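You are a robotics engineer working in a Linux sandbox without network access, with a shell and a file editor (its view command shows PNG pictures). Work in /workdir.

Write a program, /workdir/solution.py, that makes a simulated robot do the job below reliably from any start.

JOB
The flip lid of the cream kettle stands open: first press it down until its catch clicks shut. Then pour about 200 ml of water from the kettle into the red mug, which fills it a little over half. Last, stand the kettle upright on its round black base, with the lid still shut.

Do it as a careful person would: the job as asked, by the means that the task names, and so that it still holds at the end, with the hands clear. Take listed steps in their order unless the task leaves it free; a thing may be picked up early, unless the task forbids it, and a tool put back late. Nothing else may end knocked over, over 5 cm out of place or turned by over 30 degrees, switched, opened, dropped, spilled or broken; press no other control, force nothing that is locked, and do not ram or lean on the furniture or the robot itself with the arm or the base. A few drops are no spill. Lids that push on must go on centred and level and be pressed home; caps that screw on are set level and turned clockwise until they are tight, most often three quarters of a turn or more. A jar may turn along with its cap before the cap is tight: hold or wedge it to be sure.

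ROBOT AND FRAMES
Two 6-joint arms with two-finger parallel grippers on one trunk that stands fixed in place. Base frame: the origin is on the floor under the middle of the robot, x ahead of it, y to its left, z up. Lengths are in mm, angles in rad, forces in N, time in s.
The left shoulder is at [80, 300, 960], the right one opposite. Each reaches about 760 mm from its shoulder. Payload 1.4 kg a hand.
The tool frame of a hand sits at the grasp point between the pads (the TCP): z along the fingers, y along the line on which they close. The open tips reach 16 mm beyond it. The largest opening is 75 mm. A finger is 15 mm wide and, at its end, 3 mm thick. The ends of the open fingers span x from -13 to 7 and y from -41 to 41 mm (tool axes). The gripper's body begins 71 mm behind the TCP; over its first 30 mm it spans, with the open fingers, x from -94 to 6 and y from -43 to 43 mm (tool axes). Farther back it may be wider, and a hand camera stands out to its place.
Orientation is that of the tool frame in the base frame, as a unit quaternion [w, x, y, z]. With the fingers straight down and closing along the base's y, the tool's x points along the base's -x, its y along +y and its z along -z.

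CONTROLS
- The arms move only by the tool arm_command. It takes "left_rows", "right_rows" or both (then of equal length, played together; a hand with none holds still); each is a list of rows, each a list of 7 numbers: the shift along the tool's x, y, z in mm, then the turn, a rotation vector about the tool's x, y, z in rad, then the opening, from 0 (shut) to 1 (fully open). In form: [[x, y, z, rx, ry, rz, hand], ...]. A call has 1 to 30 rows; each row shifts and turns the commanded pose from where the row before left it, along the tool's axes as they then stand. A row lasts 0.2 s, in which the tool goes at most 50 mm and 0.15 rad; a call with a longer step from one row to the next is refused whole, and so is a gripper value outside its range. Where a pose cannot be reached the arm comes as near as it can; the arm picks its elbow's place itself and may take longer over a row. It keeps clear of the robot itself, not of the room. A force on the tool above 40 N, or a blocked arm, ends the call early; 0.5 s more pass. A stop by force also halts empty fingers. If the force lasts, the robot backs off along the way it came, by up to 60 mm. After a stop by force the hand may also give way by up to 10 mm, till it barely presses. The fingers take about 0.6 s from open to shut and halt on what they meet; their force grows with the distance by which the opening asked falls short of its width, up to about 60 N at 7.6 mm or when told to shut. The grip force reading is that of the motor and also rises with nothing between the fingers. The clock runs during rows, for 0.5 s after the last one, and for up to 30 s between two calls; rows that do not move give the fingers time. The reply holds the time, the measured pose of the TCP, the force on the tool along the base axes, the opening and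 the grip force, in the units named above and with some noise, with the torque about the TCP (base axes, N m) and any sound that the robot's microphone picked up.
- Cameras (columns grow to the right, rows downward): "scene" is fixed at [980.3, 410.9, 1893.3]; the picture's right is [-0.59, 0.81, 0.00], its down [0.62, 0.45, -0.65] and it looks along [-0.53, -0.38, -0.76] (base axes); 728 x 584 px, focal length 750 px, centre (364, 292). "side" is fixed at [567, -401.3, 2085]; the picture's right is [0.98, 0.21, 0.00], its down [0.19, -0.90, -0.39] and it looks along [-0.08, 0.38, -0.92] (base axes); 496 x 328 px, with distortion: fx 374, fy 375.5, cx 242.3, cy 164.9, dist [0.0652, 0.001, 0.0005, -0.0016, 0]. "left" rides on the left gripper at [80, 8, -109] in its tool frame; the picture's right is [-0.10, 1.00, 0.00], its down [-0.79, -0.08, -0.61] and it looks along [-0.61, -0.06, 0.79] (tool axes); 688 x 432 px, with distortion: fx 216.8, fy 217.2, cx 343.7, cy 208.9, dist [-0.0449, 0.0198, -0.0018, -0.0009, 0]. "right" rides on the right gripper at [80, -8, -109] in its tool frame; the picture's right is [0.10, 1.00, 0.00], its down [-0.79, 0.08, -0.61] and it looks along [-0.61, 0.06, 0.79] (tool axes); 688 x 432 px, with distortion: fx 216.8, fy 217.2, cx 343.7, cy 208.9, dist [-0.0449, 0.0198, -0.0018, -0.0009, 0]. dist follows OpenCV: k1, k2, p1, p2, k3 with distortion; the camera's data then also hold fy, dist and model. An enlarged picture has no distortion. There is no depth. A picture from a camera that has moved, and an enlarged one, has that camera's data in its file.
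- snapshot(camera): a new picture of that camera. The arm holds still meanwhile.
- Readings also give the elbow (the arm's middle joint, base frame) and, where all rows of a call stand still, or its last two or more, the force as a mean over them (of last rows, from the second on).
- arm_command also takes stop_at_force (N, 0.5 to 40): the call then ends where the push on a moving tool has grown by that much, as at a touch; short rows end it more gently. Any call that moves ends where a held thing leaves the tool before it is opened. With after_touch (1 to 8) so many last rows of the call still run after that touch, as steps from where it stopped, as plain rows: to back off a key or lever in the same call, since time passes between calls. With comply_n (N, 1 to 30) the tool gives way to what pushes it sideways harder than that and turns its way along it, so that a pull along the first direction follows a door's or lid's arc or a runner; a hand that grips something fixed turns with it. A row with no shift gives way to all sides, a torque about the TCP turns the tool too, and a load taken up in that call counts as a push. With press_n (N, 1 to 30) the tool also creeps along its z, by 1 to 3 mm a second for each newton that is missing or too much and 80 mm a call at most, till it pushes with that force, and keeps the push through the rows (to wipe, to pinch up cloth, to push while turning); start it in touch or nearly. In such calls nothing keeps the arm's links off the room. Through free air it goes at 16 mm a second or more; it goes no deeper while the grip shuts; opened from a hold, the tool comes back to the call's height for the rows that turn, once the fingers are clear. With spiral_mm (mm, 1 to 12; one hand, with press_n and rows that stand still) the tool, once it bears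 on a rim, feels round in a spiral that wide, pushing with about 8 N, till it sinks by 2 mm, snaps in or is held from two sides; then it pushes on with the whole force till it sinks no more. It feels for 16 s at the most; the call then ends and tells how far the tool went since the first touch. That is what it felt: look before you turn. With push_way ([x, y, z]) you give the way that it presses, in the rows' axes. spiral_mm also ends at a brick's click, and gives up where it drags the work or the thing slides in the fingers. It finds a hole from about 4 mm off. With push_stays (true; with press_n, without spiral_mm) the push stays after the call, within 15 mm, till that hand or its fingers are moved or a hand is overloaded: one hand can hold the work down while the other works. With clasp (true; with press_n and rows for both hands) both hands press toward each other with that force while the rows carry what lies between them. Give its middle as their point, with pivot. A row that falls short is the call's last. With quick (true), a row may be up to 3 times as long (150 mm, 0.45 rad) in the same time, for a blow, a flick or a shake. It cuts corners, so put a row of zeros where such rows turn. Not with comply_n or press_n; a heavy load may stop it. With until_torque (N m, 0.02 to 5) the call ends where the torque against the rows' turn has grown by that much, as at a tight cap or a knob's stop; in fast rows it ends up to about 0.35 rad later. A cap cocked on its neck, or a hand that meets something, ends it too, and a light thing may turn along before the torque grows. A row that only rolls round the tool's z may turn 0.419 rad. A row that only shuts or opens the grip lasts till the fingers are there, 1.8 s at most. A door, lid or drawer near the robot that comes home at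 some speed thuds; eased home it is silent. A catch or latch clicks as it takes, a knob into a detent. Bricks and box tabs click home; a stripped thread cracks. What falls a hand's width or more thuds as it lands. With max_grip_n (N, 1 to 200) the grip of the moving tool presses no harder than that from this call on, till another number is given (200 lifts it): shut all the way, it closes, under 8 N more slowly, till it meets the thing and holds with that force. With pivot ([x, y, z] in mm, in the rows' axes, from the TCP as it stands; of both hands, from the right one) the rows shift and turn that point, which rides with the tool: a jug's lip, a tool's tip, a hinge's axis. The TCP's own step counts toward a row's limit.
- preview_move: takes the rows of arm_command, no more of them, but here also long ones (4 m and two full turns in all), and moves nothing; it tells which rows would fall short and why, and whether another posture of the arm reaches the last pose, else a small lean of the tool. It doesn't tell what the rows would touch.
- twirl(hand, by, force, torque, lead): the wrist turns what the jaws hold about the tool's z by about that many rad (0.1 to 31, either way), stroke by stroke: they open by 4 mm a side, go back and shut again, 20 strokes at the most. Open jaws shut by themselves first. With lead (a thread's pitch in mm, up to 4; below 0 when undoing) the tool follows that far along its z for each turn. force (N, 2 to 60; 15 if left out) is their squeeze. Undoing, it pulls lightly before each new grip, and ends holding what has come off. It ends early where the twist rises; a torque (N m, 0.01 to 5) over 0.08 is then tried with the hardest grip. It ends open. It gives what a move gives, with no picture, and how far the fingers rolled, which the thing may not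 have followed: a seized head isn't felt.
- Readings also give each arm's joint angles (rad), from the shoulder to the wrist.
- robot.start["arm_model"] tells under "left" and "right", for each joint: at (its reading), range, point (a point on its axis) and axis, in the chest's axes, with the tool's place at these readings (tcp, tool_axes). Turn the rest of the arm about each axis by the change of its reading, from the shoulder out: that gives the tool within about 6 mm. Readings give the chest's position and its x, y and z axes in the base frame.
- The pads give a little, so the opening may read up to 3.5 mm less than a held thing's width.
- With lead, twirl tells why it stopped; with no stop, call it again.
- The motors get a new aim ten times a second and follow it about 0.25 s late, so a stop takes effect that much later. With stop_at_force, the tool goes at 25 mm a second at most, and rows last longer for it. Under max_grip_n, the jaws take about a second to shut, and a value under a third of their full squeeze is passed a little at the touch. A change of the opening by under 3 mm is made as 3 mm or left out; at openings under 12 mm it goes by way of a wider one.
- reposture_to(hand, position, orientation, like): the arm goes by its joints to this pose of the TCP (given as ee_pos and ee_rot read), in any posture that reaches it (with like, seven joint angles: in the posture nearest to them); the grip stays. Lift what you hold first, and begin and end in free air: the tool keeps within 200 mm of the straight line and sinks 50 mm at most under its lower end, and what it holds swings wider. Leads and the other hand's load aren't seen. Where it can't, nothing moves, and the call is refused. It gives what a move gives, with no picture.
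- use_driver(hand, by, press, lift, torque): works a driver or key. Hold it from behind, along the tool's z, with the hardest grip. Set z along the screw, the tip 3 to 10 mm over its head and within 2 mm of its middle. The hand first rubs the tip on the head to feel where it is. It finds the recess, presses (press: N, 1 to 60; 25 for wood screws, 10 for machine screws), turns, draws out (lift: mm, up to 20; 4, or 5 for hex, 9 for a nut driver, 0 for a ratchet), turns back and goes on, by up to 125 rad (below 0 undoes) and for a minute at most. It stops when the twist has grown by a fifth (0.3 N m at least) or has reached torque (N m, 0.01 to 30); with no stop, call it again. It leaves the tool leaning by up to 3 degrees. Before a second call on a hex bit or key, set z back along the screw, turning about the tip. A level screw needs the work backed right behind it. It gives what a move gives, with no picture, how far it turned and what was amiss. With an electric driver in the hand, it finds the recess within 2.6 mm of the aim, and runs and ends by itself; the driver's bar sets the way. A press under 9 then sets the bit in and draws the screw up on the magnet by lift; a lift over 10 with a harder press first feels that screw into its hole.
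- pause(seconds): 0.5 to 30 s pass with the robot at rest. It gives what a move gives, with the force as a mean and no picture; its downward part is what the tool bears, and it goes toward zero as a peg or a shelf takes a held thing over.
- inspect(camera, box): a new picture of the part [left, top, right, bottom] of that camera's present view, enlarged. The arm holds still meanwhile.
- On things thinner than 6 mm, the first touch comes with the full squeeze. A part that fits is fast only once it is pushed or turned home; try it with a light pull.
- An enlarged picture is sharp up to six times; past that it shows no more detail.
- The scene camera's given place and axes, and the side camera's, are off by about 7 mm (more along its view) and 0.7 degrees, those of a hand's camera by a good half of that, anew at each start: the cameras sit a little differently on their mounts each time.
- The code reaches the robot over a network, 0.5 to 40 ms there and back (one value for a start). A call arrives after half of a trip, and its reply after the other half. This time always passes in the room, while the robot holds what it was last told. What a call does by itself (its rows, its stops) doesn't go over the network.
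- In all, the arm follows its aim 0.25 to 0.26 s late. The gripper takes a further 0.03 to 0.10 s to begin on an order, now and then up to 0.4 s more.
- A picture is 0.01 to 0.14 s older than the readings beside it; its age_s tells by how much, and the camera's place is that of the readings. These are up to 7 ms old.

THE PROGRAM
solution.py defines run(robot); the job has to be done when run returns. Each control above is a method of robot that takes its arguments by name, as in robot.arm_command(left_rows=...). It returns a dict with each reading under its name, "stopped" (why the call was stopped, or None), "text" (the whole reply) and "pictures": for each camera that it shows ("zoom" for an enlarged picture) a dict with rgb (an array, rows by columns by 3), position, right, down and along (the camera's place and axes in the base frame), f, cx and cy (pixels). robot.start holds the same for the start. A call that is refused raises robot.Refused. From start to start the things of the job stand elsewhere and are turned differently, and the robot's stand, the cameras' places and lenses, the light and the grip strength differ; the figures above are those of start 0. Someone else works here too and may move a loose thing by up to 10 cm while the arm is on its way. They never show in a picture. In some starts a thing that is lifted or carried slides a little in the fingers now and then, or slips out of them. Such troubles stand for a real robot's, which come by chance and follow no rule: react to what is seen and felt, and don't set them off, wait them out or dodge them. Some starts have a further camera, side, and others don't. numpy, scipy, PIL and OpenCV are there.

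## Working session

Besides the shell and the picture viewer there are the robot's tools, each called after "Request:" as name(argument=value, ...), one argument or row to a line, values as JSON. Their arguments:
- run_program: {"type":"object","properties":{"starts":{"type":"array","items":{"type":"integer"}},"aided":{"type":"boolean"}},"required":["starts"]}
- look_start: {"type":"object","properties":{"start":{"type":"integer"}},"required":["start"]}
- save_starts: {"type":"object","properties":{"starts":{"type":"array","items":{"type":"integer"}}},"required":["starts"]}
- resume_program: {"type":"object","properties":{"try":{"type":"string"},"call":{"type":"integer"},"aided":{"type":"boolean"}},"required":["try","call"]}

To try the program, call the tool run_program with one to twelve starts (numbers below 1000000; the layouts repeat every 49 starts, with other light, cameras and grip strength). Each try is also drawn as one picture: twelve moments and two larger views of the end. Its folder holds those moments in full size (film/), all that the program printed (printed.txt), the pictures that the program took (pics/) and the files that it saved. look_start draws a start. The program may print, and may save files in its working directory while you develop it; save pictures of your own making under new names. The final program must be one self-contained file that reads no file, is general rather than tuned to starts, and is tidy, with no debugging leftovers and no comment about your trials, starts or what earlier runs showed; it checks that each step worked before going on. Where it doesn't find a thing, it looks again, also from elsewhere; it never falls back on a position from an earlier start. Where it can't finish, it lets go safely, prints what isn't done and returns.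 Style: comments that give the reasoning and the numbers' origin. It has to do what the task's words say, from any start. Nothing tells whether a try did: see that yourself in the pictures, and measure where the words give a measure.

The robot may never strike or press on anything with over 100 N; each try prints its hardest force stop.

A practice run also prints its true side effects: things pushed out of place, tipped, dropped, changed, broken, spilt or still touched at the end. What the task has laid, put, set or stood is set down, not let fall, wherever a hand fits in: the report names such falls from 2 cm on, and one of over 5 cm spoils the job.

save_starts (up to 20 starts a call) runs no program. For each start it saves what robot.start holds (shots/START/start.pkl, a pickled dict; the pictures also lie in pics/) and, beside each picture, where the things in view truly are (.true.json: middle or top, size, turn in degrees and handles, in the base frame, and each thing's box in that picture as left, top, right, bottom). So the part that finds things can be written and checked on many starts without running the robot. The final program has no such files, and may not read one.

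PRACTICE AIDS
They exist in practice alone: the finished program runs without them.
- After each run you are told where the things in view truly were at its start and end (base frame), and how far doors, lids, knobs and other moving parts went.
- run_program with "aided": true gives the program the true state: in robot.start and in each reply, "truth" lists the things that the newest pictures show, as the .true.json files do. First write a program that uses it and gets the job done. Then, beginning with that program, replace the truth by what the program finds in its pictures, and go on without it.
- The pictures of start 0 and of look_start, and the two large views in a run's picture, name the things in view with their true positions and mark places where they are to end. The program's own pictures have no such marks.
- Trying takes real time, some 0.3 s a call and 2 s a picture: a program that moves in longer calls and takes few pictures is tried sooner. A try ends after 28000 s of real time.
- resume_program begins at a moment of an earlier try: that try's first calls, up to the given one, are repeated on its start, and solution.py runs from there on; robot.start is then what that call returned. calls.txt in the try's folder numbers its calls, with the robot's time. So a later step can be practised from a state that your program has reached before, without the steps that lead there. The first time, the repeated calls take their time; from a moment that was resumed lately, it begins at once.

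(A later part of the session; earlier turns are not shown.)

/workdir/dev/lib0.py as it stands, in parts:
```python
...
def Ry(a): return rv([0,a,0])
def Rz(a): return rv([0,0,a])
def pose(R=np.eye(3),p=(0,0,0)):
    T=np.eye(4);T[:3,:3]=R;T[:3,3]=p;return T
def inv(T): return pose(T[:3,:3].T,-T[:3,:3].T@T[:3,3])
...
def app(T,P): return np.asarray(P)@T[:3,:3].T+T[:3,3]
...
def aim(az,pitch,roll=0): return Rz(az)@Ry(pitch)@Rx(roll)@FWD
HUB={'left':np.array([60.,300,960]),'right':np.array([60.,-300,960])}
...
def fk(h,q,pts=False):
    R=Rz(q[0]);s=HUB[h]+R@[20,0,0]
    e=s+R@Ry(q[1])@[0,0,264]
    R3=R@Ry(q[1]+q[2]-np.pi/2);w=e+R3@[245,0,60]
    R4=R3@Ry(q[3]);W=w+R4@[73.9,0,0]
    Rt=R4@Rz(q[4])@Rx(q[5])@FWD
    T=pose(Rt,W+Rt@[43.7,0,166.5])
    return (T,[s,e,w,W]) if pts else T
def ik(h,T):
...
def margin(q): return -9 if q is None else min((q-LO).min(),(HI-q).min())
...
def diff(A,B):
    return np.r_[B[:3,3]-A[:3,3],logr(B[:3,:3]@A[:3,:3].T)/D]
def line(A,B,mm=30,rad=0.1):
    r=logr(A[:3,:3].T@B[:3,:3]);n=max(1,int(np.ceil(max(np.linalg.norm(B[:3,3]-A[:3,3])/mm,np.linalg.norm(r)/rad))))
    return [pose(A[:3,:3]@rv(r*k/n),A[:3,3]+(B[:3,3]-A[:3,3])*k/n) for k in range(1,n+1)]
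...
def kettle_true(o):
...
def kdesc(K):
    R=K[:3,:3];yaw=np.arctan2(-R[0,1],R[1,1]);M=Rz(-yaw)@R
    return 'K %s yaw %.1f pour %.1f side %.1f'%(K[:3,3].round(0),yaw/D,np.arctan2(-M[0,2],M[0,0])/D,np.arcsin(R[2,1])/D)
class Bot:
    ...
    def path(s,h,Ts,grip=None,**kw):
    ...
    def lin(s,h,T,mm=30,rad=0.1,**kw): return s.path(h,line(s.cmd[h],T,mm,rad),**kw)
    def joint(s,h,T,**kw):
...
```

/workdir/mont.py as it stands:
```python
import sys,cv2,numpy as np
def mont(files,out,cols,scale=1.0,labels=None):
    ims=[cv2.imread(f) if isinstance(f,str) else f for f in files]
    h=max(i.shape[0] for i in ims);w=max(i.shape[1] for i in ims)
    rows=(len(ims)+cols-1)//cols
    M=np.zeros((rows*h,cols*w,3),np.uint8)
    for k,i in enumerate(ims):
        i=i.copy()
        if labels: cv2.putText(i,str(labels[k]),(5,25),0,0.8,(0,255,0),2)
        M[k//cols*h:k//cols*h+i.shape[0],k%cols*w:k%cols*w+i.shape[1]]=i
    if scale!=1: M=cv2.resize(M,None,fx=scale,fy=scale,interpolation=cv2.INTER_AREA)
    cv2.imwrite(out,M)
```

```bash
cd /workdir; cat runs/007_start25/printed.txt | cut -c1-200 | head -40
```

```text
K [564. -12. 930.] yaw 66.4 pour 0.1 side 0.0
[-0.39  0.14  1.5   0.01 -0.03  0.  ] [-0.65  0.36  1.18  0.48  0.22 -0.1 ]
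behind t 4.5 err [-1.9  0.4  1.9 -0.2  0.2 -0.1] F [0.0, 0.6, 1.7] M [0.05, 0.13, -0.04] w 0.0 39.0
95 lid 81.8 t 5.7 err [-0.3  2.   2.3 -0.2 -0.6 -0.4] F [-6.3, 4.1, -6.7] M [-0.07, -0.14, -0.04] w 0.0 38.7
80 lid 45.7 t 6.8 err [-1.2  1.5  3.2 -0.  -0.5 -0.1] F [-4.0, 2.6, -4.0] M [-0.03, -0.08, -0.01] w 0.0 39.2
  !! None ['heard: click']
65 lid -0.0 t 7.9 err [-1.4  2.5  3.3 -0.3 -0.6 -0.2] F [-6.7, 3.7, -6.7] M [-0.1, -0.09, 0.02] w 0.0 38.9
50 lid -0.0 t 8.9 err [-0.9  1.1  3.2 -0.2 -0.7 -0.4] F [0.0, 2.4, -0.8] M [0.04, -0.05, -0.07] w 0.0 39.5
35 lid -0.0 t 9.8 err [-1.2  0.7  5.  -0.5 -0.8 -0.4] F [-0.1, 1.7, 0.9] M [0.02, 0.02, -0.08] w 0.0 38.8
25 lid -0.0 t 10.8 err [-2.1  0.9  6.7 -0.3 -0.7 -0.4] F [-0.8, 1.8, -0.4] M [0.03, -0.05, -0.04] w 0.0 38.9
20 lid -0.0 t 11.5 err [-0.9  2.1  8.4 -0.4 -1.1 -0.3] F [1.2, -0.3, 1.1] M [0.03, 0.01, -0.02] w 0.0 39.2
35 lid -0.0 t 12.4 err [-0.9 -3.1 -6.7  0.2  1.  -0.1] F [1.8, -1.8, 1.3] M [-0.02, 0.04, 0.01] w 0.0 38.7
50 lid -0.0 t 13.4 err [ 0.5 -1.6 -6.3  0.7  1.   0.1] F [0.8, -1.1, -0.9] M [-0.02, -0.02, 0.06] w 0.0 38.9
65 lid -0.0 t 14.3 err [ 1.  -3.  -4.1  0.1  0.8  0.2] F [2.5, -2.7, 1.0] M [-0.04, 0.01, 0.06] w 0.0 39.0
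80 lid -0.0 t 15.4 err [ 0.3 -1.  -4.4  0.4  0.8  0.5] F [6.7, -3.7, 4.6] M [-0.01, 0.12, 0.05] w 0.0 39.4
100 lid -0.0 t 16.6 err [ 0.4 -1.8 -3.9  0.3  0.8 -0. ] F [5.6, -3.4, 3.8] M [-0.04, 0.09, 0.05] w 0.0 39.7
65 lid -0.0 t 18.2 err [-0.8  2.4  2.9 -0.1 -0.5 -0.2] F [-5.3, 4.7, -5.9] M [0.07, 0.01, -0.04] w 0.0 39.0
35 lid -0.0 t 19.6 err [-1.7  0.7  1.4 -0.2 -0.4 -0.4] F [-3.1, 4.3, -3.3] M [-0.04, -0.05, -0.06] w 0.0 39.3
20 lid -0.0 t 20.5 err [ 0.3  1.6  3.4 -0.4 -0.7 -0.2] F [-0.5, 2.8, -0.6] M [0.03, -0.03, -0.05] w 0.0 38.9
lid -0.0 z 1159.3 t 21.5 err [ 0.   1.5  4.7 -0.3 -0.4 -0.3] F [1.4, 0.0, 1.9] M [0.07, 0.04, -0.07] w 0.0 39.5
lid -0.0 z 1150.9 t 22.4 err [-0.1  1.2  0.3  0.1  0.1 -0.3] F [3.8, -0.8, 2.4] M [0.06, 0.09, -0.07] w 0.0 38.6
lid -0.0 z 1144.2 t 23.4 err [ 0.8  0.1 -2.4  0.2  0.2 -0.3] F [3.7, -3.1, 3.8] M [0.08, 0.09, -0.08] w 0.0 39.0
lid -0.0 z 1143.7 t 24.3 err [ 2.5 -0.8  1.1 -0.3 -0.4 -0.3] F [4.4, -3.2, 3.1] M [0.03, 0.05, -0.02] w 0.0 38.9
lid -0.0 z 1143.4 t 25.2 err [ 2.3 -0.8  4.8 -0.6 -0.9 -0.2] F [3.4, -2.5, 3.3] M [0.05, 0.02, -0.06] w 0.0 38.7
lid -0.0 z 1143.5 t 26.2 err [ 2.7 -1.4  8.9 -1.1 -1.5 -0.3] F [4.2, -2.8, 4.5] M [0.04, 0.05, -0.02] w 0.0 39.2
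lid -0.0 z 1143.1 t 27.1 err [ 3.7 -1.8 12.5 -1.5 -2.1 -0.3] F [3.4, -2.4, 4.7] M [0.08, 0.02, -0.05] w 0.0 38.9
lid -0.0 z 1142.9 t 28.0 err [ 3.5 -1.6 16.3 -1.9 -2.6 -0.2] F [4.2, -2.2, 4.7] M [0.08, 0.06, -0.05] w 0.0 39.2
lid -0.0 z 1142.6 t 29.0 err [ 4.4 -2.6 20.  -2.3 -3.1 -0.3] F [2.9, -2.2, 5.2] M [0.09, 0.06, -0.02] w 0.0 39.2
lid -0.0 z 1142.3 t 29.9 err [ 5.1 -3.1 23.7 -2.6 -3.6 -0.3] F [4.0, -2.1, 4.6] M [0.05, 0.02, -0.03] w 0.0 38.9
lid -0.0 z 1141.9 t 30.9 err [ 4.3 -3.  27.3 -3.1 -4.3 -0.3] F [2.6, -2.1, 5.0] M [0.03, 0.0, -0.04] w 0.0 39.2
lid -0.0 z 1141.6 t 31.8 err [ 6.3 -3.6 31.  -3.6 -4.8 -0.2] F [2.4, -2.1, 4.8] M [-0.02, -0.07, -0.01] w 0.0 39.4
lid -0.0 t 32.7 err [-2.8  3.   2.4 -0.2 -0.4 -0.2] F [-5.8, 4.0, -7.3] M [-0.04, -0.07, -0.02] w 0.0 39.2
K [564. -12. 930.] yaw 66.4 pour 0.1 side 0.0
at t 38.2 err [-2.4  1.9  1.5  0.1  0.  -0.4] F [-5.4, 2.4, -0.6] M [0.0, -0.02, -0.03] w 55.8 0.0
K [564. -12. 930.] yaw 66.4 pour 0.1 side 0.0
shut t 39.8 err [-2.3  0.9  1.6  2.  -0.8 -0.8] F [-5.5, 1.0, 0.5] M [0.49, -0.23, 0.04] w 23.1 52.2
K [565.  -9. 930.] yaw 66.9 pour -0.3 side 0.2
lift t 40.9 err [-3.1  0.6 -7.9  2.7 -0.2 -1.1] F [-4.4, 0.9, -2.8] M [0.47, -0.52, 0.04] w 23.1 52.4
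    K [566. -10. 930.] yaw 66.9 pour -0.2 side -0.0 [ 0.4   0.85  0.35  1.05 -0.26 -0.27]
lift t 42.1 err [ -4.6   1.3 -17.1   3.4   1.1  -1.1] F [-5.8, 1.3, -5.0] M [0.52, -0.5, 0.08] w 23.1 51.9
```

```bash
cd /workdir; cat >> dev/lib0.py <<'E'
def axes(h,q):
    T,(s,e,w,W)=fk(h,q,True);R=Rz(q[0]);y=R[:,1]
    R4=R@Ry(q[1]+q[2]+q[3]-np.pi/2)
    return T,np.array([HUB[h],s,e,w,W,W]),np.array([[0,0,1],y,y,y,R4[:,2],T[:3,2]])
def tau(h,q,P,F,M=(0,0,0)):
    T,p,a=axes(h,q)
    return np.einsum('ij,ij->i',a,np.cross((P-p)/1000,F)+np.array(M))
KP=np.array([80,80,80,5,5,5.])
LOG=[]
class JBot(Bot):
    def __init__(s,robot):
        Bot.__init__(s,robot);s.qc={h:ik(h,s.cmd[h]) for h in HUB}
    def qpath(s,h,qs,mm=40,rad=0.13,**kw):
        Ts=[];q0=ik(h,s.cmd[h])
        for q1 in qs:
            n=1
            while True:
                L=[fk(h,q0+(q1-q0)*k/n) for k in range(n+1)]
                if all(len(line(a,b,mm,rad))==1 for a,b in zip(L,L[1:])):break
                n+=1
            Ts+=L[1:];q0=q1
        return s.path(h,Ts,**kw)
    def log(s,h,tag):
        o=s.o;q=ik(h,s.T(h));qc=ik(h,s.cmd[h]);t=tau(h,q,s.T(h)[:3,3],o[h+'_ft_force'],o[h+'_moment'])
        K=kettle_true(o)
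        LOG.append(dict(tag=tag,q=q,qc=qc,t=t,K=K,T=s.T(h),o={k:v for k,v in o.items() if k!='pictures'}))
        pickle.dump(LOG,open('log.pkl','wb'))
        print(tag,'dq',((q-qc)/D).round(1),'tau',t.round(2),'w',o[h+'_grip_width'],kdesc(K))
        return K
E
cat > dev/e4.py <<'E'
def run(robot):
    b=JBot(robot);h='left'
    K=kettle_true(b.o);print(kdesc(K))
    def tip(phi,r=78,lat=28):
        p=np.array([61.5-r*np.cos(phi),lat,199+r*np.sin(phi)])
        return K@pose(aim(-90*D,(25-20*phi/2)*D),p)@pose(p=[3,0,-16])
    T=tip(115*D)
    b.joint(h,pose(p=[0,0,40])@T@pose(p=[0,0,-60]),grip=0)
    b.lin(h,T)
    b.path(h,[tip(a*D) for a in range(105,0,-10)])
    b.lin(h,pose(p=[0,0,60])@b.cmd[h])
    G=K@pose(aim(-90*D,15*D),[130,0,120])
    b.lin(h,pose(p=[0,0,150])@G@pose(p=[0,0,-120]),grip=0.75)
    b.lin(h,G@pose(p=[0,0,-100]))
    b.lin(h,G@pose(p=[0,0,7]),mm=15);b.log(h,'at');robot.snapshot(camera='left')
    b.path(h,[b.cmd[h]]*4,grip=0);K=b.log(h,'shut');robot.snapshot(camera='left')
    G0=inv(K)@b.T(h);T0=b.T(h);q0=ik(h,T0);com=app(K,[8,0,70])
    for w in (2,4,6,7,8,9,10,11,12):
        q=ik(h,pose(p=[0,0,w*2])@T0)
        b.qpath(h,[q-tau(h,q,com,[0,0,-w])/KP],mm=10);b.o=robot.pause(seconds=0.5);K=b.log(h,f'w{w}');print('    ',diff(G0,inv(K)@b.T(h)))
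        if K[2,3]>960:break
    robot.snapshot(camera='left');robot.snapshot(camera='scene')
E
cat dev/lib0.py dev/e4.py > solution.py
```

```text
(no output)
```

Request:
run_program(
  starts=[25],
  aided=true,
)

```text
start 25: the program ran to its end; ended at 56 s after 30 calls; force stops 0; side effects: kettle is still touched; picture: runs/008_start25/film.png
truly, at the start (base frame, mm): kettle lid middle [585.0, 37.0, 1186.0], turned to 81.8 degrees (shut 0.0, open 82.0); kettle middle [576.0, 17.0, 1028.0], turned 67.0 degrees; mug middle [581.0, -281.0, 977.0], turned -91.0 degrees; kettle base middle [590.0, 297.0, 941.0], turned 108.0 degrees; brass nipple middle [600.0, 428.0, 758.0], turned -90.0 degrees; assembly bench third drawer middle [656.0, 300.0, 762.0], slid to 0.0 (shut 0.0, open 379.0); assembly bench fourth drawer middle [656.0, -300.0, 762.0], slid to 0.0 (shut 0.0, open 379.0)
truly, at the end (base frame, mm): kettle lid middle [559.0, 15.0, 1134.0], turned to -0.0 degrees (shut 0.0, open 82.0); kettle middle [569.0, 32.0, 1031.0], turned 58.0 degrees; mug middle [581.0, -281.0, 977.0], turned -91.0 degrees; kettle base middle [590.0, 297.0, 941.0], turned 108.0 degrees; kettle switch middle [661.0, -4.0, 953.0], turned to 0.0 degrees (shut 0.0, open 14.0); cartridge fuse middle [810.0, -110.0, 941.0], turned -100.0 degrees; assembly bench third drawer middle [656.0, 300.0, 762.0], slid to 0.0 (shut 0.0, open 379.0); assembly bench fourth drawer middle [656.0, -300.0, 762.0], slid to 0.0 (shut 0.0, open 379.0); cartridge fuse middle [810.0, -210.0, 941.0], turned -74.0 degrees; brass nipple middle [600.0, 428.0, 758.0], turned -90.0 degrees; drilling jig clamp middle [1018.0, -80.0, 983.0], turned to -0.0 degrees (shut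 0.0, open 90.0)
truly, parts that move: kettle lid turns from 0 (shut) to 82 (open) degrees: 81.8 at the start, -0 to 81.8 on the way, -0 at the end; assembly bench third drawer slides from 0 (shut) to 379 (open) mm: 0 at the start, 0 to 0 on the way, 0 at the end; assembly bench fourth drawer slides from 0 (shut) to 379 (open) mm: 0 at the start, 0 to 0 on the way, 0 at the end; kettle switch turns from 0 (shut) to 14 (open) degrees: 0 at the start, 0 to 0 on the way, 0 at the end; drilling jig clamp turns from 0 (shut) to 90 (open) degrees: -0 at the start, -0 to -0 on the way, -0 at the end
au [0.28 4.95 5.59 2.67 0.33 1.23] w 23.1 K [565. -10. 930.] yaw 66.2 pour -0.1 side -0.1
     [-1.48 -0.2   3.96 -0.49  0.4  -0.17]
  !! stopped in row 2 (left hand): the arm was blocked; the commanded pose is now the measured one ['stops so far: 1', 'stopped in row 2 (left hand): the arm was blocked; the commanded pose is now the measured one']
w7 dq [-0.1  0.   0.  -0.   0.2 -0. ] tau [-0.58  1.02  0.67  0.31 -0.03  0.35] w 22.8 K [563. -12. 930.] yaw 65.8 pour -0.0 side 0.2
     [ 0.23  0.59  0.46 -0.02 -0.66  0.07]
  !! stopped in row 16 (left hand): the arm was blocked; the commanded pose is now the measured one ['stops so far: 2', 'stopped in row 16 (left hand): the arm was blocked; the commanded pose is now the measured one']
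w8 dq [ 0.   0.   0.  -0.1 -0.1 -0.1] tau [-0.99 -0.01  0.18  0.17 -0.14  0.51] w 23.1 K [563. -14. 932.] yaw 67.1 pour -1.7 side 0.1
     [ 0.4   0.53  0.58  0.61 -0.2  -0.41]
  !! stopped in row 18 (left hand): the arm was blocked; the commanded pose is now the measured one ['stops so far: 3', 'stopped in row 18 (left hand): the arm was blocked; the commanded pose is now the measured one']
w9 dq [ 0.   0.   0.  -0.1 -0.  -0.2] tau [-0.82  0.19  0.62  0.45 -0.08  0.56] w 23.1 K [573. -12. 934.] yaw 70.1 pour -3.2 side -0.6
     [ 0.2   0.61  0.19  1.58 -0.05 -1.92]
  !! stopped in row 20 (left hand): the arm was blocked; the commanded pose is now the measured one ['stops so far: 4', 'stopped in row 20 (left hand): the arm was blocked; the commanded pose is now the measured one']
w10 dq [ 0.1  0.1  0.  -0.1 -0.2  0. ] tau [-0.62  1.09  1.79  1.05  0.    0.79] w 23.1 K [570. -13. 934.] yaw 68.5 pour -3.0 side -0.5
     [ 0.26  0.76 -0.71  1.03  0.15 -0.96]
  !! stopped in row 22 (left hand): the arm was blocked; the commanded pose is now the measured one ['stops so far: 5', 'stopped in row 22 (left hand): the arm was blocked; the commanded pose is now the measured one']
w11 dq [ 0.   0.   0.1 -0.1  0.1 -0.1] tau [0.13 2.19 2.02 1.03 0.22 0.97] w 23.1 K [564. -11. 935.] yaw 64.1 pour -4.1 side 0.0
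     [ 0.3   0.14 -2.15 -1.47  0.73  3.28]
  !! stopped in row 24 (left hand): the arm was blocked; the commanded pose is now the measured one ['stops so far: 6', 'stopped in row 24 (left hand): the arm was blocked; the commanded pose is now the measured one']
w12 dq [ 0.1  0.  -0.1  0.1  0.4 -0.2] tau [-0.15  4.91  2.78  1.19  0.3   1.28] w 23.1 K [548.  -1. 936.] yaw 58.0 pour -4.6 side 0.2
     [ 0.27  0.09 -0.17 -2.49  0.57  8.72]
```

```bash
cd /workdir; head -12 runs/008_start25/printed.txt | cut -c1-200; python3 -c "
from mont import *
import glob
f=sorted(glob.glob('runs/008_start25/pics/*.png'))[4:]
mont(f,'v/a.png',2)"
```

```text
K [564. -12. 930.] yaw 66.4 pour 0.1 side 0.0
  !! None ['heard: click']
at dq [ 0.2 -0.7  0.9  0.4 -0.2  0.2] tau [ 0.51 -0.07  1.73  1.1   0.02  0.04] w 55.8 K [564. -12. 930.] yaw 66.4 pour 0.1 side 0.0
shut dq [-0.1 -0.7  1.   0.1 -0.   2.5] tau [ 0.3  -0.36 -0.23 -0.1   0.21  0.54] w 23.1 K [565.  -9. 930.] yaw 66.6 pour -0.2 side -0.0
w2 dq [-0.1  0.9  1.2  3.8  0.4  3.1] tau [-0.27  1.32  1.55  0.65 -0.01  0.57] w 23.1 K [564.  -9. 930.] yaw 65.8 pour -0.0 side 0.2
     [-0.87  0.1   1.46 -0.45 -0.25  0.14]
w4 dq [-0.1  1.8  2.7  7.4  1.1  5.4] tau [-0.18  3.1   3.25  1.5   0.11  0.95] w 23.1 K [564.  -9. 930.] yaw 65.6 pour -0.0 side 0.1
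     [-1.78  0.42  2.73 -0.68 -0.03  0.28]
w6 dq [-0.1  2.8  3.7 11.4  1.8  7.5] tau [0.28 4.95 5.59 2.67 0.33 1.23] w 23.1 K [565. -10. 930.] yaw 66.2 pour -0.1 side -0.1
     [-1.48 -0.2   3.96 -0.49  0.4  -0.17]
  !! stopped in row 2 (left hand): the arm was blocked; the commanded pose is now the measured one ['stops so far: 1', 'stopped in row 2 (left hand): the arm was blocked; the commanded pose is now the
w7 dq [-0.1  0.   0.  -0.   0.2 -0. ] tau [-0.58  1.02  0.67  0.31 -0.03  0.35] w 22.8 K [563. -12. 930.] yaw 65.8 pour -0.0 side 0.2
```

View /workdir/v/a.png

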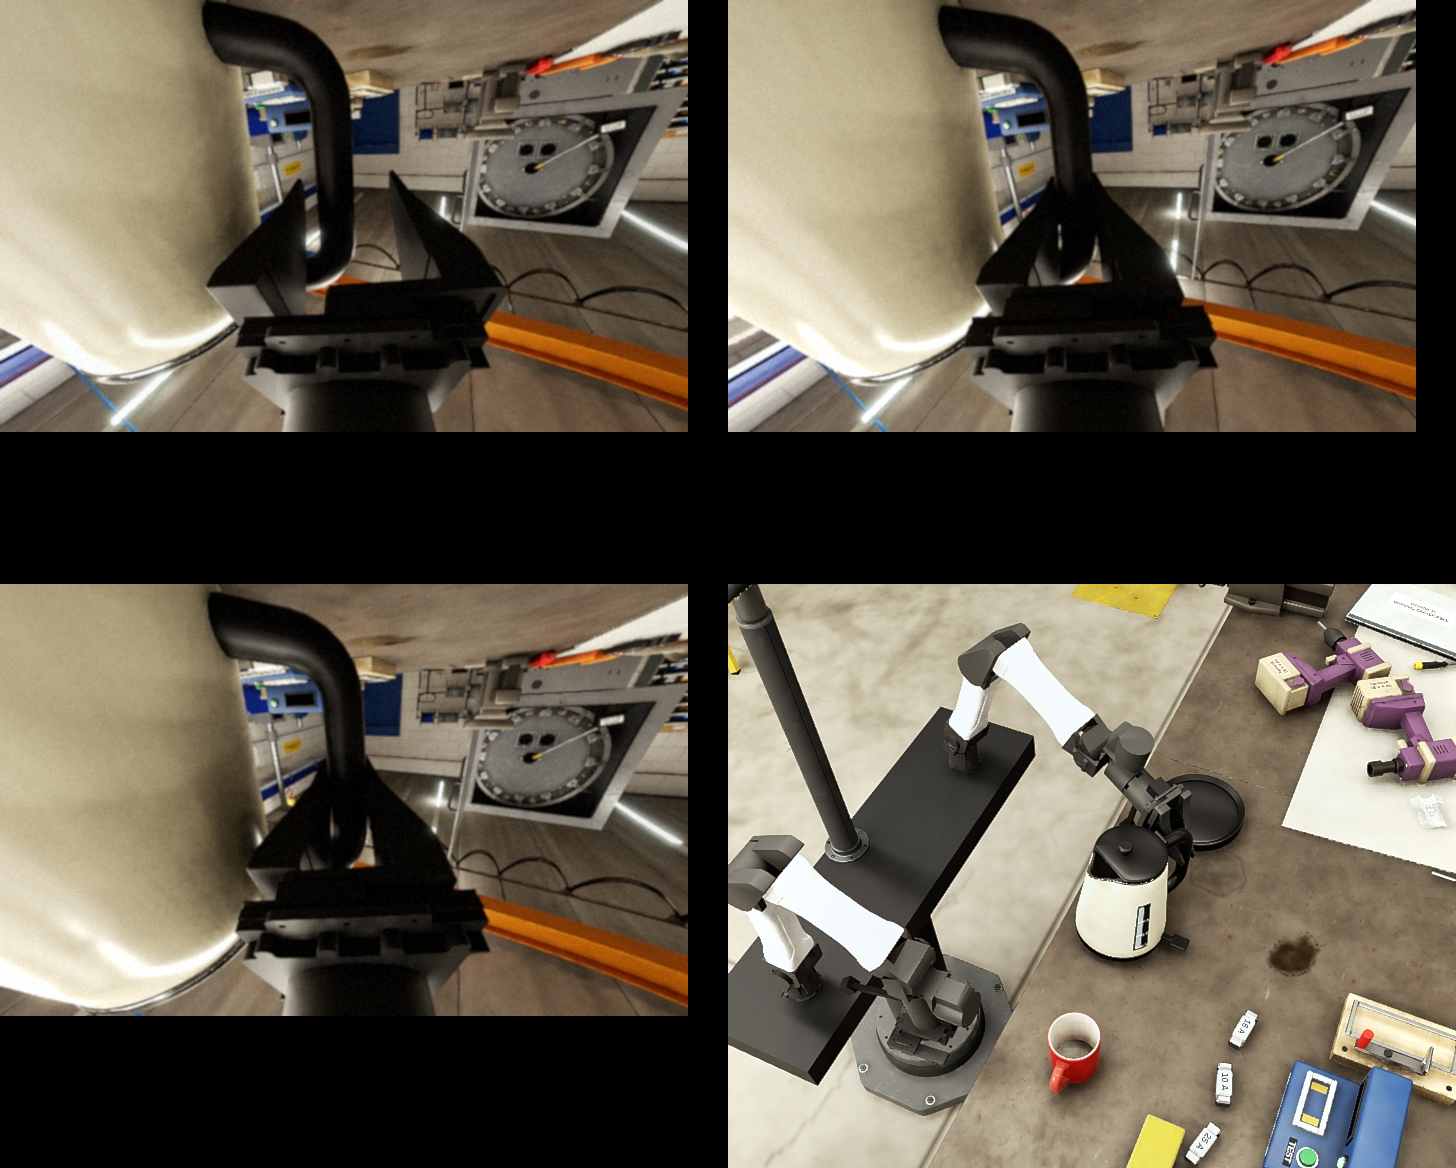

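```bash
cd /workdir; cat runs/008_start25/calls.txt | tr '\n' ';'; cat > t.py <<'E'
exec(open('dev/lib0.py').read())
L=pickle.load(open('runs/008_start25/log.pkl','rb'))
for l in L:
    d=diff(fk('left',l['qc']),l['T']);o=l['o']
    print(l['tag'],o['clock'],'err',np.linalg.norm(d[:3]).round(1),np.linalg.norm(d[3:]).round(1),'q',(l['q']/D).round(1),o['left_ee_pos'],o['left_ft_force'],o['left_moment'])
print(L[4]['o']['text'])
E
python3 t.py
```

```text
1 3.4 s arm_command;2 4.5 s arm_command;3 7.3 s arm_command;4 8.2 s arm_command;5 9.9 s arm_command;6 11.7 s arm_command;7 13.8 s arm_command;8 13.8 s snapshot;9 15.4 s arm_command;10 15.4 s snapshot;11 16.8 s arm_command;12 17.8 s pause;13 19.1 s arm_command;14 20.2 s pause;15 21.5 s arm_command;16 22.5 s pause;17 24.0 s arm_command;18 25.0 s pause;19 29.3 s arm_command;20 30.3 s pause;21 34.9 s arm_command;22 36.0 s pause;23 41.0 s arm_command;24 42.0 s pause;25 47.5 s arm_command;26 48.5 s pause;27 54.4 s arm_command;28 55.4 s pause;29 55.5 s snapshot;30 55.5 s snapshot;at 13.8 err 4.4 0.5 q [-17.6  23.2  91.8  -9.4  -5.9   1.9] [618.2, 106.8, 1047.4] [-7.1, 3.5, -1.0] [0.02, 0.04, -0.07]
shut 15.4 err 3.9 2.5 q [-17.9  23.2  91.9  -9.6  -5.6   4.2] [618.4, 106.2, 1047.7] [-0.1, 0.6, 0.6] [0.51, -0.16, -0.02]
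w2 17.8 err 35.0 6.4 q [-17.9  23.1  91.7  -9.7  -6.1   4.7] [618.2, 104.6, 1049.3] [-2.3, 0.5, -3.2] [0.44, -0.46, -0.1]
w4 20.2 err 70.8 12.5 q [-18.   23.   91.8  -9.9  -6.2   4.4] [618.0, 103.8, 1050.6] [-3.2, 1.0, -6.4] [0.84, -0.54, -0.11]
w6 22.5 err 107.1 18.6 q [-17.9  23.1  91.5  -9.7  -6.2   3.9] [618.6, 103.6, 1051.7] [-6.5, 2.9, -10.4] [1.08, -0.72, -0.06]
w7 25.0 err 0.1 0.2 q [-18.2  23.2  91.5  -9.1  -5.7   5. ] [617.2, 102.8, 1048.3] [0.4, -1.2, -1.6] [0.41, -0.09, 0.01]
w8 30.3 err 0.2 0.1 q [-17.8  23.1  91.6  -8.6  -5.9   2.9] [616.4, 105.3, 1046.5] [-1.2, -1.3, 0.1] [0.62, -0.08, -0.03]
w9 36.0 err 0.4 0.2 q [-16.9  23.3  91.5  -8.6  -5.8   1.2] [619.7, 112.9, 1044.8] [-2.2, -0.7, -0.3] [0.69, -0.02, -0.02]
w10 42.0 err 0.5 0.2 q [-17.1  23.6  91.7  -9.4  -6.3   1.3] [620.0, 109.8, 1044.1] [-3.9, 0.3, -2.2] [0.9, -0.11, -0.05]
w11 48.5 err 0.5 0.1 q [-16.6  24.6  92.4 -12.7  -7.3  -0.3] [625.5, 109.4, 1041.7] [-0.9, 0.7, -3.8] [0.96, -0.2, -0.09]
w12 55.4 err 1.8 0.5 q [-16.   23.7  93.5 -13.4  -8.5  -0.5] [622.7, 112.4, 1043.1] [5.1, -1.7, -7.8] [1.21, -0.35, -0.15]
clock: 22.5
left_ee_pos: [618.6, 103.6, 1051.7]
left_ee_rot: [0.599, 0.182, 0.771, -0.117]
left_ft_force: [-6.5, 2.9, -10.4]
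left_mean force: [-6.43, 2.09, -10.36]
left_moment: [1.08, -0.72, -0.06]
left_grip_width: 23.1
left_grasp_force: 52.6
left_joint angles: [0.312, 0.403, 0.0, 1.597, -0.171, 1.464, -0.066]
left_elbow: [178.0, 261.9, 1202.8]
right_ee_pos: [302.8, -301.4, 884.5]
right_ee_rot: [-0.006, 0.0, 1.0, -0.004]
right_ft_force: [0.7, -0.3, 0.4]
right_mean force: [0.16, 0.07, 0.15]
right_moment: [0.01, 0.01, 0.02]
right_grip_width: 75.0
right_grasp_force: 0.1
right_joint angles: [0.0, 0.14, 0.0, 2.066, 0.948, 1.578, 0.0]
right_elbow: [116.9, -299.9, 1220.9]
chest position: [-0.0, -0.0, 960.0]
chest axes: [[1.0, 0.0, -0.0002], [0.0, 1.0, 0.0], [0.0002, 0.0, 1.0]]
```

View /workdir/runs/008_start25/film.png

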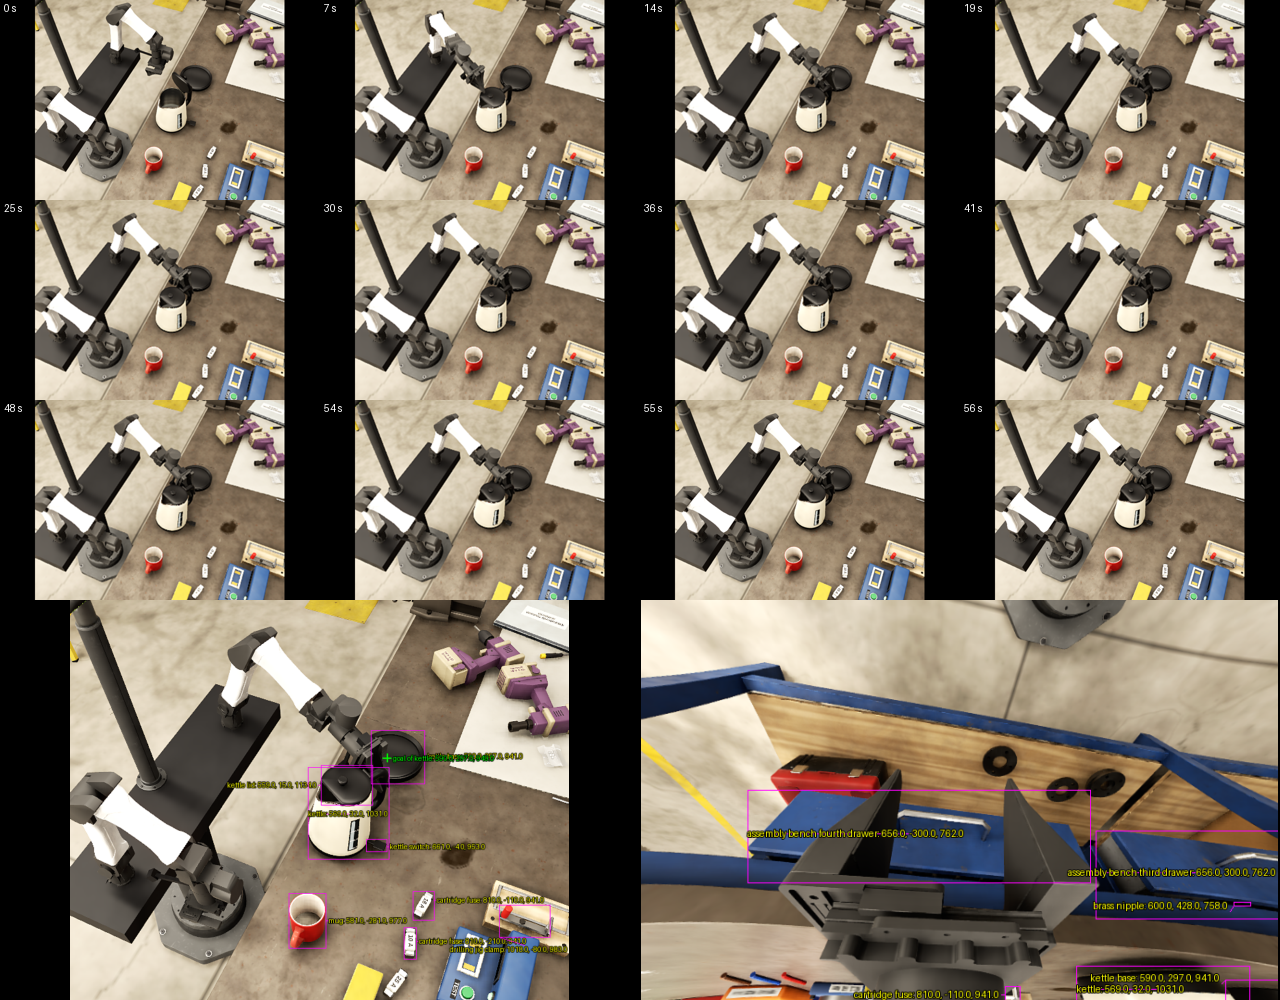

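```bash
cd /workdir; sed -i 's/KP=np.array(\[80,80,80,5,5,5.\])/KP=np.array([80,80,80,10,10,10.])/' dev/lib0.py; cat > dev/e5.py <<'E'
def run(robot):
    b=JBot(robot);h='left'
    b.cmd[h]=fk(h,np.array([-17.8,23.9,90.9,-9.7,-5.6,1.7])*D);b.grip[h]=0
    K=b.log(h,'shut')
    G0=inv(K)@b.T(h);T0=b.T(h);q0=ik(h,T0);com=app(K,[8,0,70])
    def cq(w,z):
        q=ik(h,pose(p=[0,0,z])@T0);return q-tau(h,q,com,[0,0,-w])/KP
    b.qpath(h,[cq(15,30)]*12+[cq(8,40)]);b.log(h,'lift')
    for k in range(8):
        b.o=robot.pause(seconds=0.5);K=b.log(h,f'p{k}');print('    ',diff(G0,inv(K)@b.T(h)),b.o['left_mean force'],np.linalg.norm(diff(b.cmd[h],b.T(h))[:3]))
    b.qpath(h,[cq(4,40)]);b.log(h,'w4')
    b.qpath(h,[cq(0,40)]);b.log(h,'w0')
    for k in range(3):
        b.o=robot.pause(seconds=1);K=b.log(h,f'p{k}');print('    ',diff(G0,inv(K)@b.T(h)),b.o['left_mean force'])
    robot.snapshot(camera='left');robot.snapshot(camera='scene')
E
cat dev/lib0.py dev/e5.py > solution.py
```

```text
(no output)
```

Request:
resume_program(
  try="runs/008_start25",
  call=10,
  aided=true,
)

```text
start 25: the program ran to its end; ended at 35 s after 16 calls; force stops 0; side effects: kettle is still touched; picture: runs/009_start25/film.png
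truly, at the start (base frame, mm): kettle lid middle [585.0, 37.0, 1186.0], turned to 81.8 degrees (shut 0.0, open 82.0); kettle middle [576.0, 17.0, 1028.0], turned 67.0 degrees; mug middle [581.0, -281.0, 977.0], turned -91.0 degrees; kettle base middle [590.0, 297.0, 941.0], turned 108.0 degrees; brass nipple middle [600.0, 428.0, 758.0], turned -90.0 degrees; assembly bench third drawer middle [656.0, 300.0, 762.0], slid to 0.0 (shut 0.0, open 379.0); assembly bench fourth drawer middle [656.0, -300.0, 762.0], slid to 0.0 (shut 0.0, open 379.0)
truly, at the end (base frame, mm): kettle lid middle [560.0, -1.0, 1129.0], turned to -0.0 degrees (shut 0.0, open 82.0); kettle middle [571.0, 25.0, 1028.0], turned 68.0 degrees; mug middle [581.0, -281.0, 977.0], turned -91.0 degrees; kettle base middle [590.0, 297.0, 941.0], turned 108.0 degrees; kettle switch middle [669.0, 10.0, 952.0], turned to 0.0 degrees (shut 0.0, open 14.0); cartridge fuse middle [810.0, -110.0, 941.0], turned -100.0 degrees; assembly bench third drawer middle [656.0, 300.0, 762.0], slid to 0.0 (shut 0.0, open 379.0); assembly bench fourth drawer middle [656.0, -300.0, 762.0], slid to 0.0 (shut 0.0, open 379.0); cartridge fuse middle [810.0, -210.0, 941.0], turned -74.0 degrees; brass nipple middle [600.0, 428.0, 758.0], turned -90.0 degrees
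truly, parts that move: kettle lid turns from 0 (shut) to 82 (open) degrees: 81.8 at the start, -0 to 81.8 on the way, -0 at the end; assembly bench third drawer slides from 0 (shut) to 379 (open) mm: 0 at the start, 0 to 0 on the way, 0 at the end; assembly bench fourth drawer slides from 0 (shut) to 379 (open) mm: 0 at the start, 0 to 0 on the way, 0 at the end; kettle switch turns from 0 (shut) to 14 (open) degrees: 0 at the start, 0 to 0 on the way, 0 at the end
0.35  1.01] w 23.1 K [554.  -2. 934.] yaw 67.1 pour 0.1 side 3.1
     [-0.88  0.02  5.35  1.49  0.29 -0.39] [-3.56, 0.76, -13.01] 123.5484490476055
p1 dq [ 0.1  3.7  4.9 11.2  1.8  5.5] tau [-0.12  6.15  5.84  2.69  0.38  1.  ] w 23.1 K [554.  -2. 934.] yaw 67.1 pour 0.1 side 3.1
     [-0.88  0.02  5.35  1.49  0.29 -0.39] [-2.53, 0.53, -12.72] 123.5484490476055
p2 dq [ 0.1  3.7  4.9 11.2  1.8  5.5] tau [-0.06  6.51  6.01  2.72  0.37  1.02] w 23.1 K [554.  -2. 934.] yaw 67.1 pour 0.1 side 3.1
     [-0.88  0.02  5.35  1.49  0.29 -0.39] [-2.55, 0.78, -13.01] 123.5484490476055
p3 dq [ 0.1  3.7  4.9 11.2  1.8  5.5] tau [-0.27  6.69  6.09  2.79  0.34  1.  ] w 23.1 K [554.  -2. 934.] yaw 67.1 pour 0.1 side 3.1
     [-0.88  0.02  5.35  1.49  0.29 -0.39] [-2.64, 0.59, -12.87] 123.5484490476055
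p4 dq [ 0.1  3.7  4.9 11.2  1.8  5.5] tau [0.04 6.79 6.12 2.74 0.42 1.06] w 23.1 K [554.  -2. 934.] yaw 67.1 pour 0.1 side 3.1
     [-0.88  0.02  5.35  1.49  0.29 -0.39] [-2.38, 0.47, -12.91] 123.5484490476055
p5 dq [ 0.1  3.7  4.9 11.2  1.8  5.5] tau [0.54 6.43 6.   2.75 0.55 1.03] w 23.1 K [554.  -2. 934.] yaw 67.1 pour 0.1 side 3.1
     [-0.88  0.02  5.35  1.49  0.29 -0.39] [-2.72, 0.52, -12.81] 123.5484490476055
p6 dq [ 0.1  3.7  4.9 11.2  1.8  5.5] tau [-0.19  5.99  5.27  2.31  0.37  1.02] w 23.1 K [554.  -2. 934.] yaw 67.1 pour 0.1 side 3.1
     [-0.88  0.02  5.35  1.49  0.29 -0.39] [-2.5, 0.71, -12.58] 123.5484490476055
p7 dq [ 0.1  3.7  4.9 11.2  1.8  5.5] tau [-0.29  6.22  5.77  2.63  0.32  1.02] w 23.1 K [554.  -2. 934.] yaw 67.1 pour 0.1 side 3.1
     [-0.98 -0.02  5.36  1.49  0.29 -0.39] [-2.44, 0.69, -12.58] 123.53755956086374
w4 dq [-0.1  2.2  3.5  7.2  1.   3.6] tau [-0.49  5.31  5.38  2.5  -0.    0.54] w 23.1 K [555.  -3. 933.] yaw 67.4 pour -0.1 side 2.5
w0 dq [-0.1  0.7  2.2  3.5  0.3  1.7] tau [-0.04  2.88  3.03  1.45  0.13  0.36] w 22.8 K [559.  -4. 930.] yaw 67.4 pour -0.1 side -0.2
p0 dq [-0.   0.8  2.   3.7  0.2  1.7] tau [-0.28  2.76  3.13  1.43 -0.02  0.36] w 22.8 K [559.  -4. 930.] yaw 67.4 pour -0.1 side -0.2
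     [-1.    1.04  2.49  6.55 -0.96 -1.23] [-5.22, 1.71, -6.29]
p1 dq [-0.   0.8  2.   3.7  0.3  1.7] tau [0.17 2.17 3.   1.41 0.06 0.37] w 22.8 K [559.  -4. 930.] yaw 67.4 pour -0.1 side -0.2
     [-1.    1.04  2.49  6.57 -1.05 -1.17] [-5.07, 2.1, -6.17]
p2 dq [-0.   0.8  2.   3.7  0.3  1.7] tau [0.04 3.1  3.75 1.78 0.01 0.35] w 22.8 K [559.  -4. 930.] yaw 67.4 pour -0.1 side -0.2
     [-1.    1.04  2.49  6.57 -1.05 -1.17] [-5.5, 1.89, -6.08]
```

```bash
cd /workdir; cat > dev/e5.py <<'E'
def run(robot):
    b=JBot(robot);h='left'
    b.cmd[h]=fk(h,np.array([-17.8,23.9,90.9,-9.7,-5.6,1.7])*D);b.grip[h]=0
    K=b.log(h,'shut')
    G0=inv(K)@b.T(h);T0=b.T(h);q0=ik(h,T0);com=app(K,[8,0,70])
    def cq(w,z):
        q=ik(h,pose(p=[0,0,z])@T0);return q-tau(h,q,com,[0,0,-w])/KP
    def rep(tag):
        K=b.log(h,tag);d=diff(b.cmd[h],b.T(h));print('    ',diff(G0,inv(K)@b.T(h)),b.o['left_ft_force'],np.linalg.norm(d[:3]).round(1),np.linalg.norm(d[3:]).round(1),b.o['clock'])
        return b.o['stopped']
    b.qpath(h,[cq(13,50)]*6)
    if rep('lift'):return
    b.o=robot.pause(seconds=1);rep('p')
    b.qpath(h,[cq(13,55)]*3)
    if rep('up'):return
    b.qpath(h,[cq(13,60)])
    if rep('up'):return
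    b.qpath(h,[cq(13,50)])
    if rep('down'):return
    b.qpath(h,[cq(13,100)])
    if rep('up'):return
E
cat dev/lib0.py dev/e5.py > solution.py
```

```text
(no output)
```

Request:
resume_program(
  try="runs/008_start25",
  call=10,
  aided=true,
)

```text
start 25: the program ran to its end; ended at 19 s after 1 calls; force stops 0; side effects: kettle is still touched; picture: runs/010_start25/film.png
truly, at the start (base frame, mm): kettle lid middle [585.0, 37.0, 1186.0], turned to 81.8 degrees (shut 0.0, open 82.0); kettle middle [576.0, 17.0, 1028.0], turned 67.0 degrees; mug middle [581.0, -281.0, 977.0], turned -91.0 degrees; kettle base middle [590.0, 297.0, 941.0], turned 108.0 degrees; brass nipple middle [600.0, 428.0, 758.0], turned -90.0 degrees; assembly bench third drawer middle [656.0, 300.0, 762.0], slid to 0.0 (shut 0.0, open 379.0); assembly bench fourth drawer middle [656.0, -300.0, 762.0], slid to 0.0 (shut 0.0, open 379.0)
truly, at the end (base frame, mm): kettle lid middle [565.0, 2.0, 1129.0], turned to -0.0 degrees (shut 0.0, open 82.0); kettle middle [574.0, 29.0, 1028.0], turned 70.0 degrees; mug middle [581.0, -281.0, 977.0], turned -91.0 degrees; kettle base middle [590.0, 297.0, 941.0], turned 108.0 degrees; kettle switch middle [673.0, 19.0, 952.0], turned to 0.0 degrees (shut 0.0, open 14.0); cartridge fuse middle [810.0, -110.0, 941.0], turned -100.0 degrees; assembly bench third drawer middle [656.0, 300.0, 762.0], slid to 0.0 (shut 0.0, open 379.0); assembly bench fourth drawer middle [656.0, -300.0, 762.0], slid to 0.0 (shut 0.0, open 379.0); cartridge fuse middle [810.0, -210.0, 941.0], turned -74.0 degrees; brass nipple middle [600.0, 428.0, 758.0], turned -90.0 degrees
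truly, parts that move: kettle lid turns from 0 (shut) to 82 (open) degrees: 81.8 at the start, -0 to 81.8 on the way, -0 at the end; assembly bench third drawer slides from 0 (shut) to 379 (open) mm: 0 at the start, 0 to 0 on the way, 0 at the end; assembly bench fourth drawer slides from 0 (shut) to 379 (open) mm: 0 at the start, 0 to 0 on the way, 0 at the end; kettle switch turns from 0 (shut) to 14 (open) degrees: 0 at the start, 0 to 0 on the way, 0 at the end
shut dq [-0.  -0.7  0.9  0.1 -0.2  2.5] tau [-0.68 -0.55 -0.57 -0.28 -0.07  0.51] w 23.1 K [565.  -9. 930.] yaw 66.6 pour -0.2 side -0.0
  !! stopped in row 11 (left hand): the arm was blocked; the commanded pose is now the measured one ['stops so far: 1', 'stopped in row 11 (left hand): the arm was blocked; the commanded pose is now the measured one']
lift dq [0. 0. 0. 0. 0. 0.] tau [0.29 1.72 3.21 1.91 0.26 0.66] w 22.8 K [563.  -1. 930.] yaw 70.1 pour 0.1 side -0.0
     [-2.17  1.46  1.94  8.83 -1.97 -3.37] [-7.5, 3.3, -4.7] 0.0 0.0 18.7
```

```bash
cd /workdir; cat >> dev/lib0.py <<'E'
def loaded(h,K,G,w,com=(8,0,70)):
    q=ik(h,K@G)
    return None if q is None else q-tau(h,q,app(K,com),[0,0,-w])/KP
E
cat > t.py <<'E'
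exec(open('dev/lib0.py').read())
h='left';G=pose(aim(-90*D,15*D),[130,0,120])
for x,y,yaw in ((565,-9,66),(400,0,0),(380,40,0),(380,40,20),(400,50,40),(400,50,66),(420,100,80),(420,100,100),(450,-50,0),(500,-100,5),(520,-150,10)):
    K=pose(Rz(yaw*D),[x,y,1000]);q=ik(h,K@G)
    if q is None: print(x,y,yaw,None);continue
    qc=loaded(h,K,G,12.5);d=diff(fk(h,qc),K@G)
    print(x,y,yaw,'q',(q/D).round(0),'dq',((q-qc)/D).round(1),np.linalg.norm(d[:3]).round(),np.linalg.norm(d[3:]).round(1),margin(qc).round(2))
E
python3 t.py
```

```text
565 -9 66 q [-17.  22.  78.   6.  -7.   2.] dq [ 0.   5.   4.1 14.7  2.6  8.4] 145.0 24.2 0.98
400 0 0 q [-18.  47.  30.  54. -67.  39.] dq [ 0.   3.6  1.9 -1.1  8.5  8.4] 67.0 9.6 0.19
380 40 0 q [-14.  37.  46.  55. -70.  47.] dq [ 0.   3.2  1.8 -2.4  9.3  8.4] 65.0 11.1 0.16
380 40 20 q [-11.  13.  85.  19. -56.  23.] dq [0.  3.1 2.6 2.7 6.3 8.4] 60.0 7.7 0.45
400 50 40 q [ -9.   1. 101.   7. -40.  13.] dq [0.  3.2 3.2 7.2 4.6 8.4] 76.0 11.1 0.76
400 50 66 q [-15. -17. 118.   4.  -8.   2.] dq [ 0.   3.4  4.1 14.4  2.7  8.4] 117.0 22.2 1.06
420 100 80 q [-11. -23. 122.   6.   1.  -0.] dq [ 0.   3.3  4.2 16.   2.2  8.4] 125.0 25.1 1.0
420 100 100 q [-27. -28. 124.  13.  36. -11.] dq [ 0.   3.5  4.6 18.8  0.2  8.4] 127.0 32.5 0.91
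450 -50 0 None
500 -100 5 None
520 -150 10 None
```

```bash
cd /workdir; cat > dev/e5.py <<'E'
def run(robot):
    b=JBot(robot);h='left'
    b.cmd[h]=fk(h,np.array([-17.8,23.9,90.9,-9.7,-5.6,1.7])*D);b.grip[h]=0
    K=b.log(h,'shut')
    G0=inv(K)@b.T(h)
    def cq(x,y,z,yaw): return loaded(h,pose(Rz(yaw*D),[x,y,z]),G0,12.5)
    def rep(tag):
        K=b.log(h,tag);d=diff(b.cmd[h],b.T(h));print('    ',diff(G0,inv(K)@b.T(h)).round(1),b.o['left_ft_force'],np.linalg.norm(d[:3]).round(1),np.linalg.norm(d[3:]).round(1))
        return b.o['stopped']
    b.qpath(h,[cq(565,-9,1030,66),cq(480,10,1030,45),cq(400,40,1030,20)],mm=30)
    if rep('lift'):return
    for yaw in (40,50,58,66,74,82,90,100,110):
        b.qpath(h,[cq(400,50,1030,yaw)],mm=20)
        if rep(f'yaw{yaw}'):return
E
cat dev/lib0.py dev/e5.py > solution.py
```

```text
(no output)
```

Request:
resume_program(
  try="runs/008_start25",
  call=10,
  aided=true,
)

```text
start 25: the program ran to its end; ended at 20 s after 1 calls; force stops 0; side effects: kettle tipped; spilled 381 ml or g; kettle was dropped, not set down; something was spilt; picture: runs/011_start25/film.png
truly, at the start (base frame, mm): kettle lid middle [585.0, 37.0, 1186.0], turned to 81.8 degrees (shut 0.0, open 82.0); kettle middle [576.0, 17.0, 1028.0], turned 67.0 degrees; mug middle [581.0, -281.0, 977.0], turned -91.0 degrees; kettle base middle [590.0, 297.0, 941.0], turned 108.0 degrees; brass nipple middle [600.0, 428.0, 758.0], turned -90.0 degrees; assembly bench third drawer middle [656.0, 300.0, 762.0], slid to 0.0 (shut 0.0, open 379.0); assembly bench fourth drawer middle [656.0, -300.0, 762.0], slid to 0.0 (shut 0.0, open 379.0)
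truly, at the end (base frame, mm): kettle lid middle [187.0, 36.0, 624.0], turned to 0.4 degrees (shut 0.0, open 82.0); kettle middle [279.0, 50.0, 673.0], turned 111.0 degrees; mug middle [581.0, -281.0, 977.0], turned -91.0 degrees; kettle base middle [590.0, 297.0, 941.0], turned 108.0 degrees; kettle switch middle [333.0, -18.0, 763.0], turned to -0.0 degrees (shut 0.0, open 14.0); assembly bench fourth drawer middle [656.0, -300.0, 762.0], slid to 0.0 (shut 0.0, open 379.0); cartridge fuse middle [810.0, -110.0, 941.0], turned -100.0 degrees
truly, parts that move: kettle lid turns from 0 (shut) to 82 (open) degrees: 81.8 at the start, -0 to 81.8 on the way, 0.4 at the end; assembly bench third drawer slides from 0 (shut) to 379 (open) mm: 0 at the start, 0 to 0 on the way, 0 at the end; assembly bench fourth drawer slides from 0 (shut) to 379 (open) mm: 0 at the start, 0 to 0 on the way, 0 at the end; kettle switch turns from 0 (shut) to 14 (open) degrees: 0 at the start, 0 to 0 on the way, -0 at the end
shut dq [-0.  -0.7  0.9  0.1 -0.2  2.5] tau [-0.68 -0.55 -0.57 -0.28 -0.07  0.51] w 23.1 K [565.  -9. 930.] yaw 66.6 pour -0.2 side -0.0
  !! stopped in row 17 (left hand): the held thing left the tool; the commanded pose is now the measured one ['stopped in row 17 (left hand): the held thing left the tool; the commanded pose is now the measured one']
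lift dq [0. 0. 0. 0. 0. 0.] tau [ 0.01 -0.15 -0.26 -0.14  0.04  0.  ] w 0.0 K [389.  31. 715.] yaw -7.1 pour 101.7 side -34.3
     [ 270.8 -218.3 -309.4   40.4   92.4   -7.7] [0.6, -0.3, 0.7] 0.0 0.0
```

```bash
cd /workdir; ls runs/011_start25/film; python3 -c "
from mont import *
import glob
f=sorted(glob.glob('runs/011_start25/film/*'))
print(f)
mont([cv2.imread(x)[60:500,100:620] for x in f[8:12]],'v/a.png',4,0.8)"
```

```text
00_15s.png
01_15s.png
02_15s.png
03_15s.png
04_15s.png
05_15s.png
06_20s.png
07_20s.png
08_20s.png
09_20s.png
10_20s.png
11_20s.png
['runs/011_start25/film/00_15s.png', 'runs/011_start25/film/01_15s.png', 'runs/011_start25/film/02_15s.png', 'runs/011_start25/film/03_15s.png', 'runs/011_start25/film/04_15s.png', 'runs/011_start25/film/05_15s.png', 'runs/011_start25/film/06_20s.png', 'runs/011_start25/film/07_20s.png', 'runs/011_start25/film/08_20s.png', 'runs/011_start25/film/09_20s.png', 'runs/011_start25/film/10_20s.png', 'runs/011_start25/film/11_20s.png']
```

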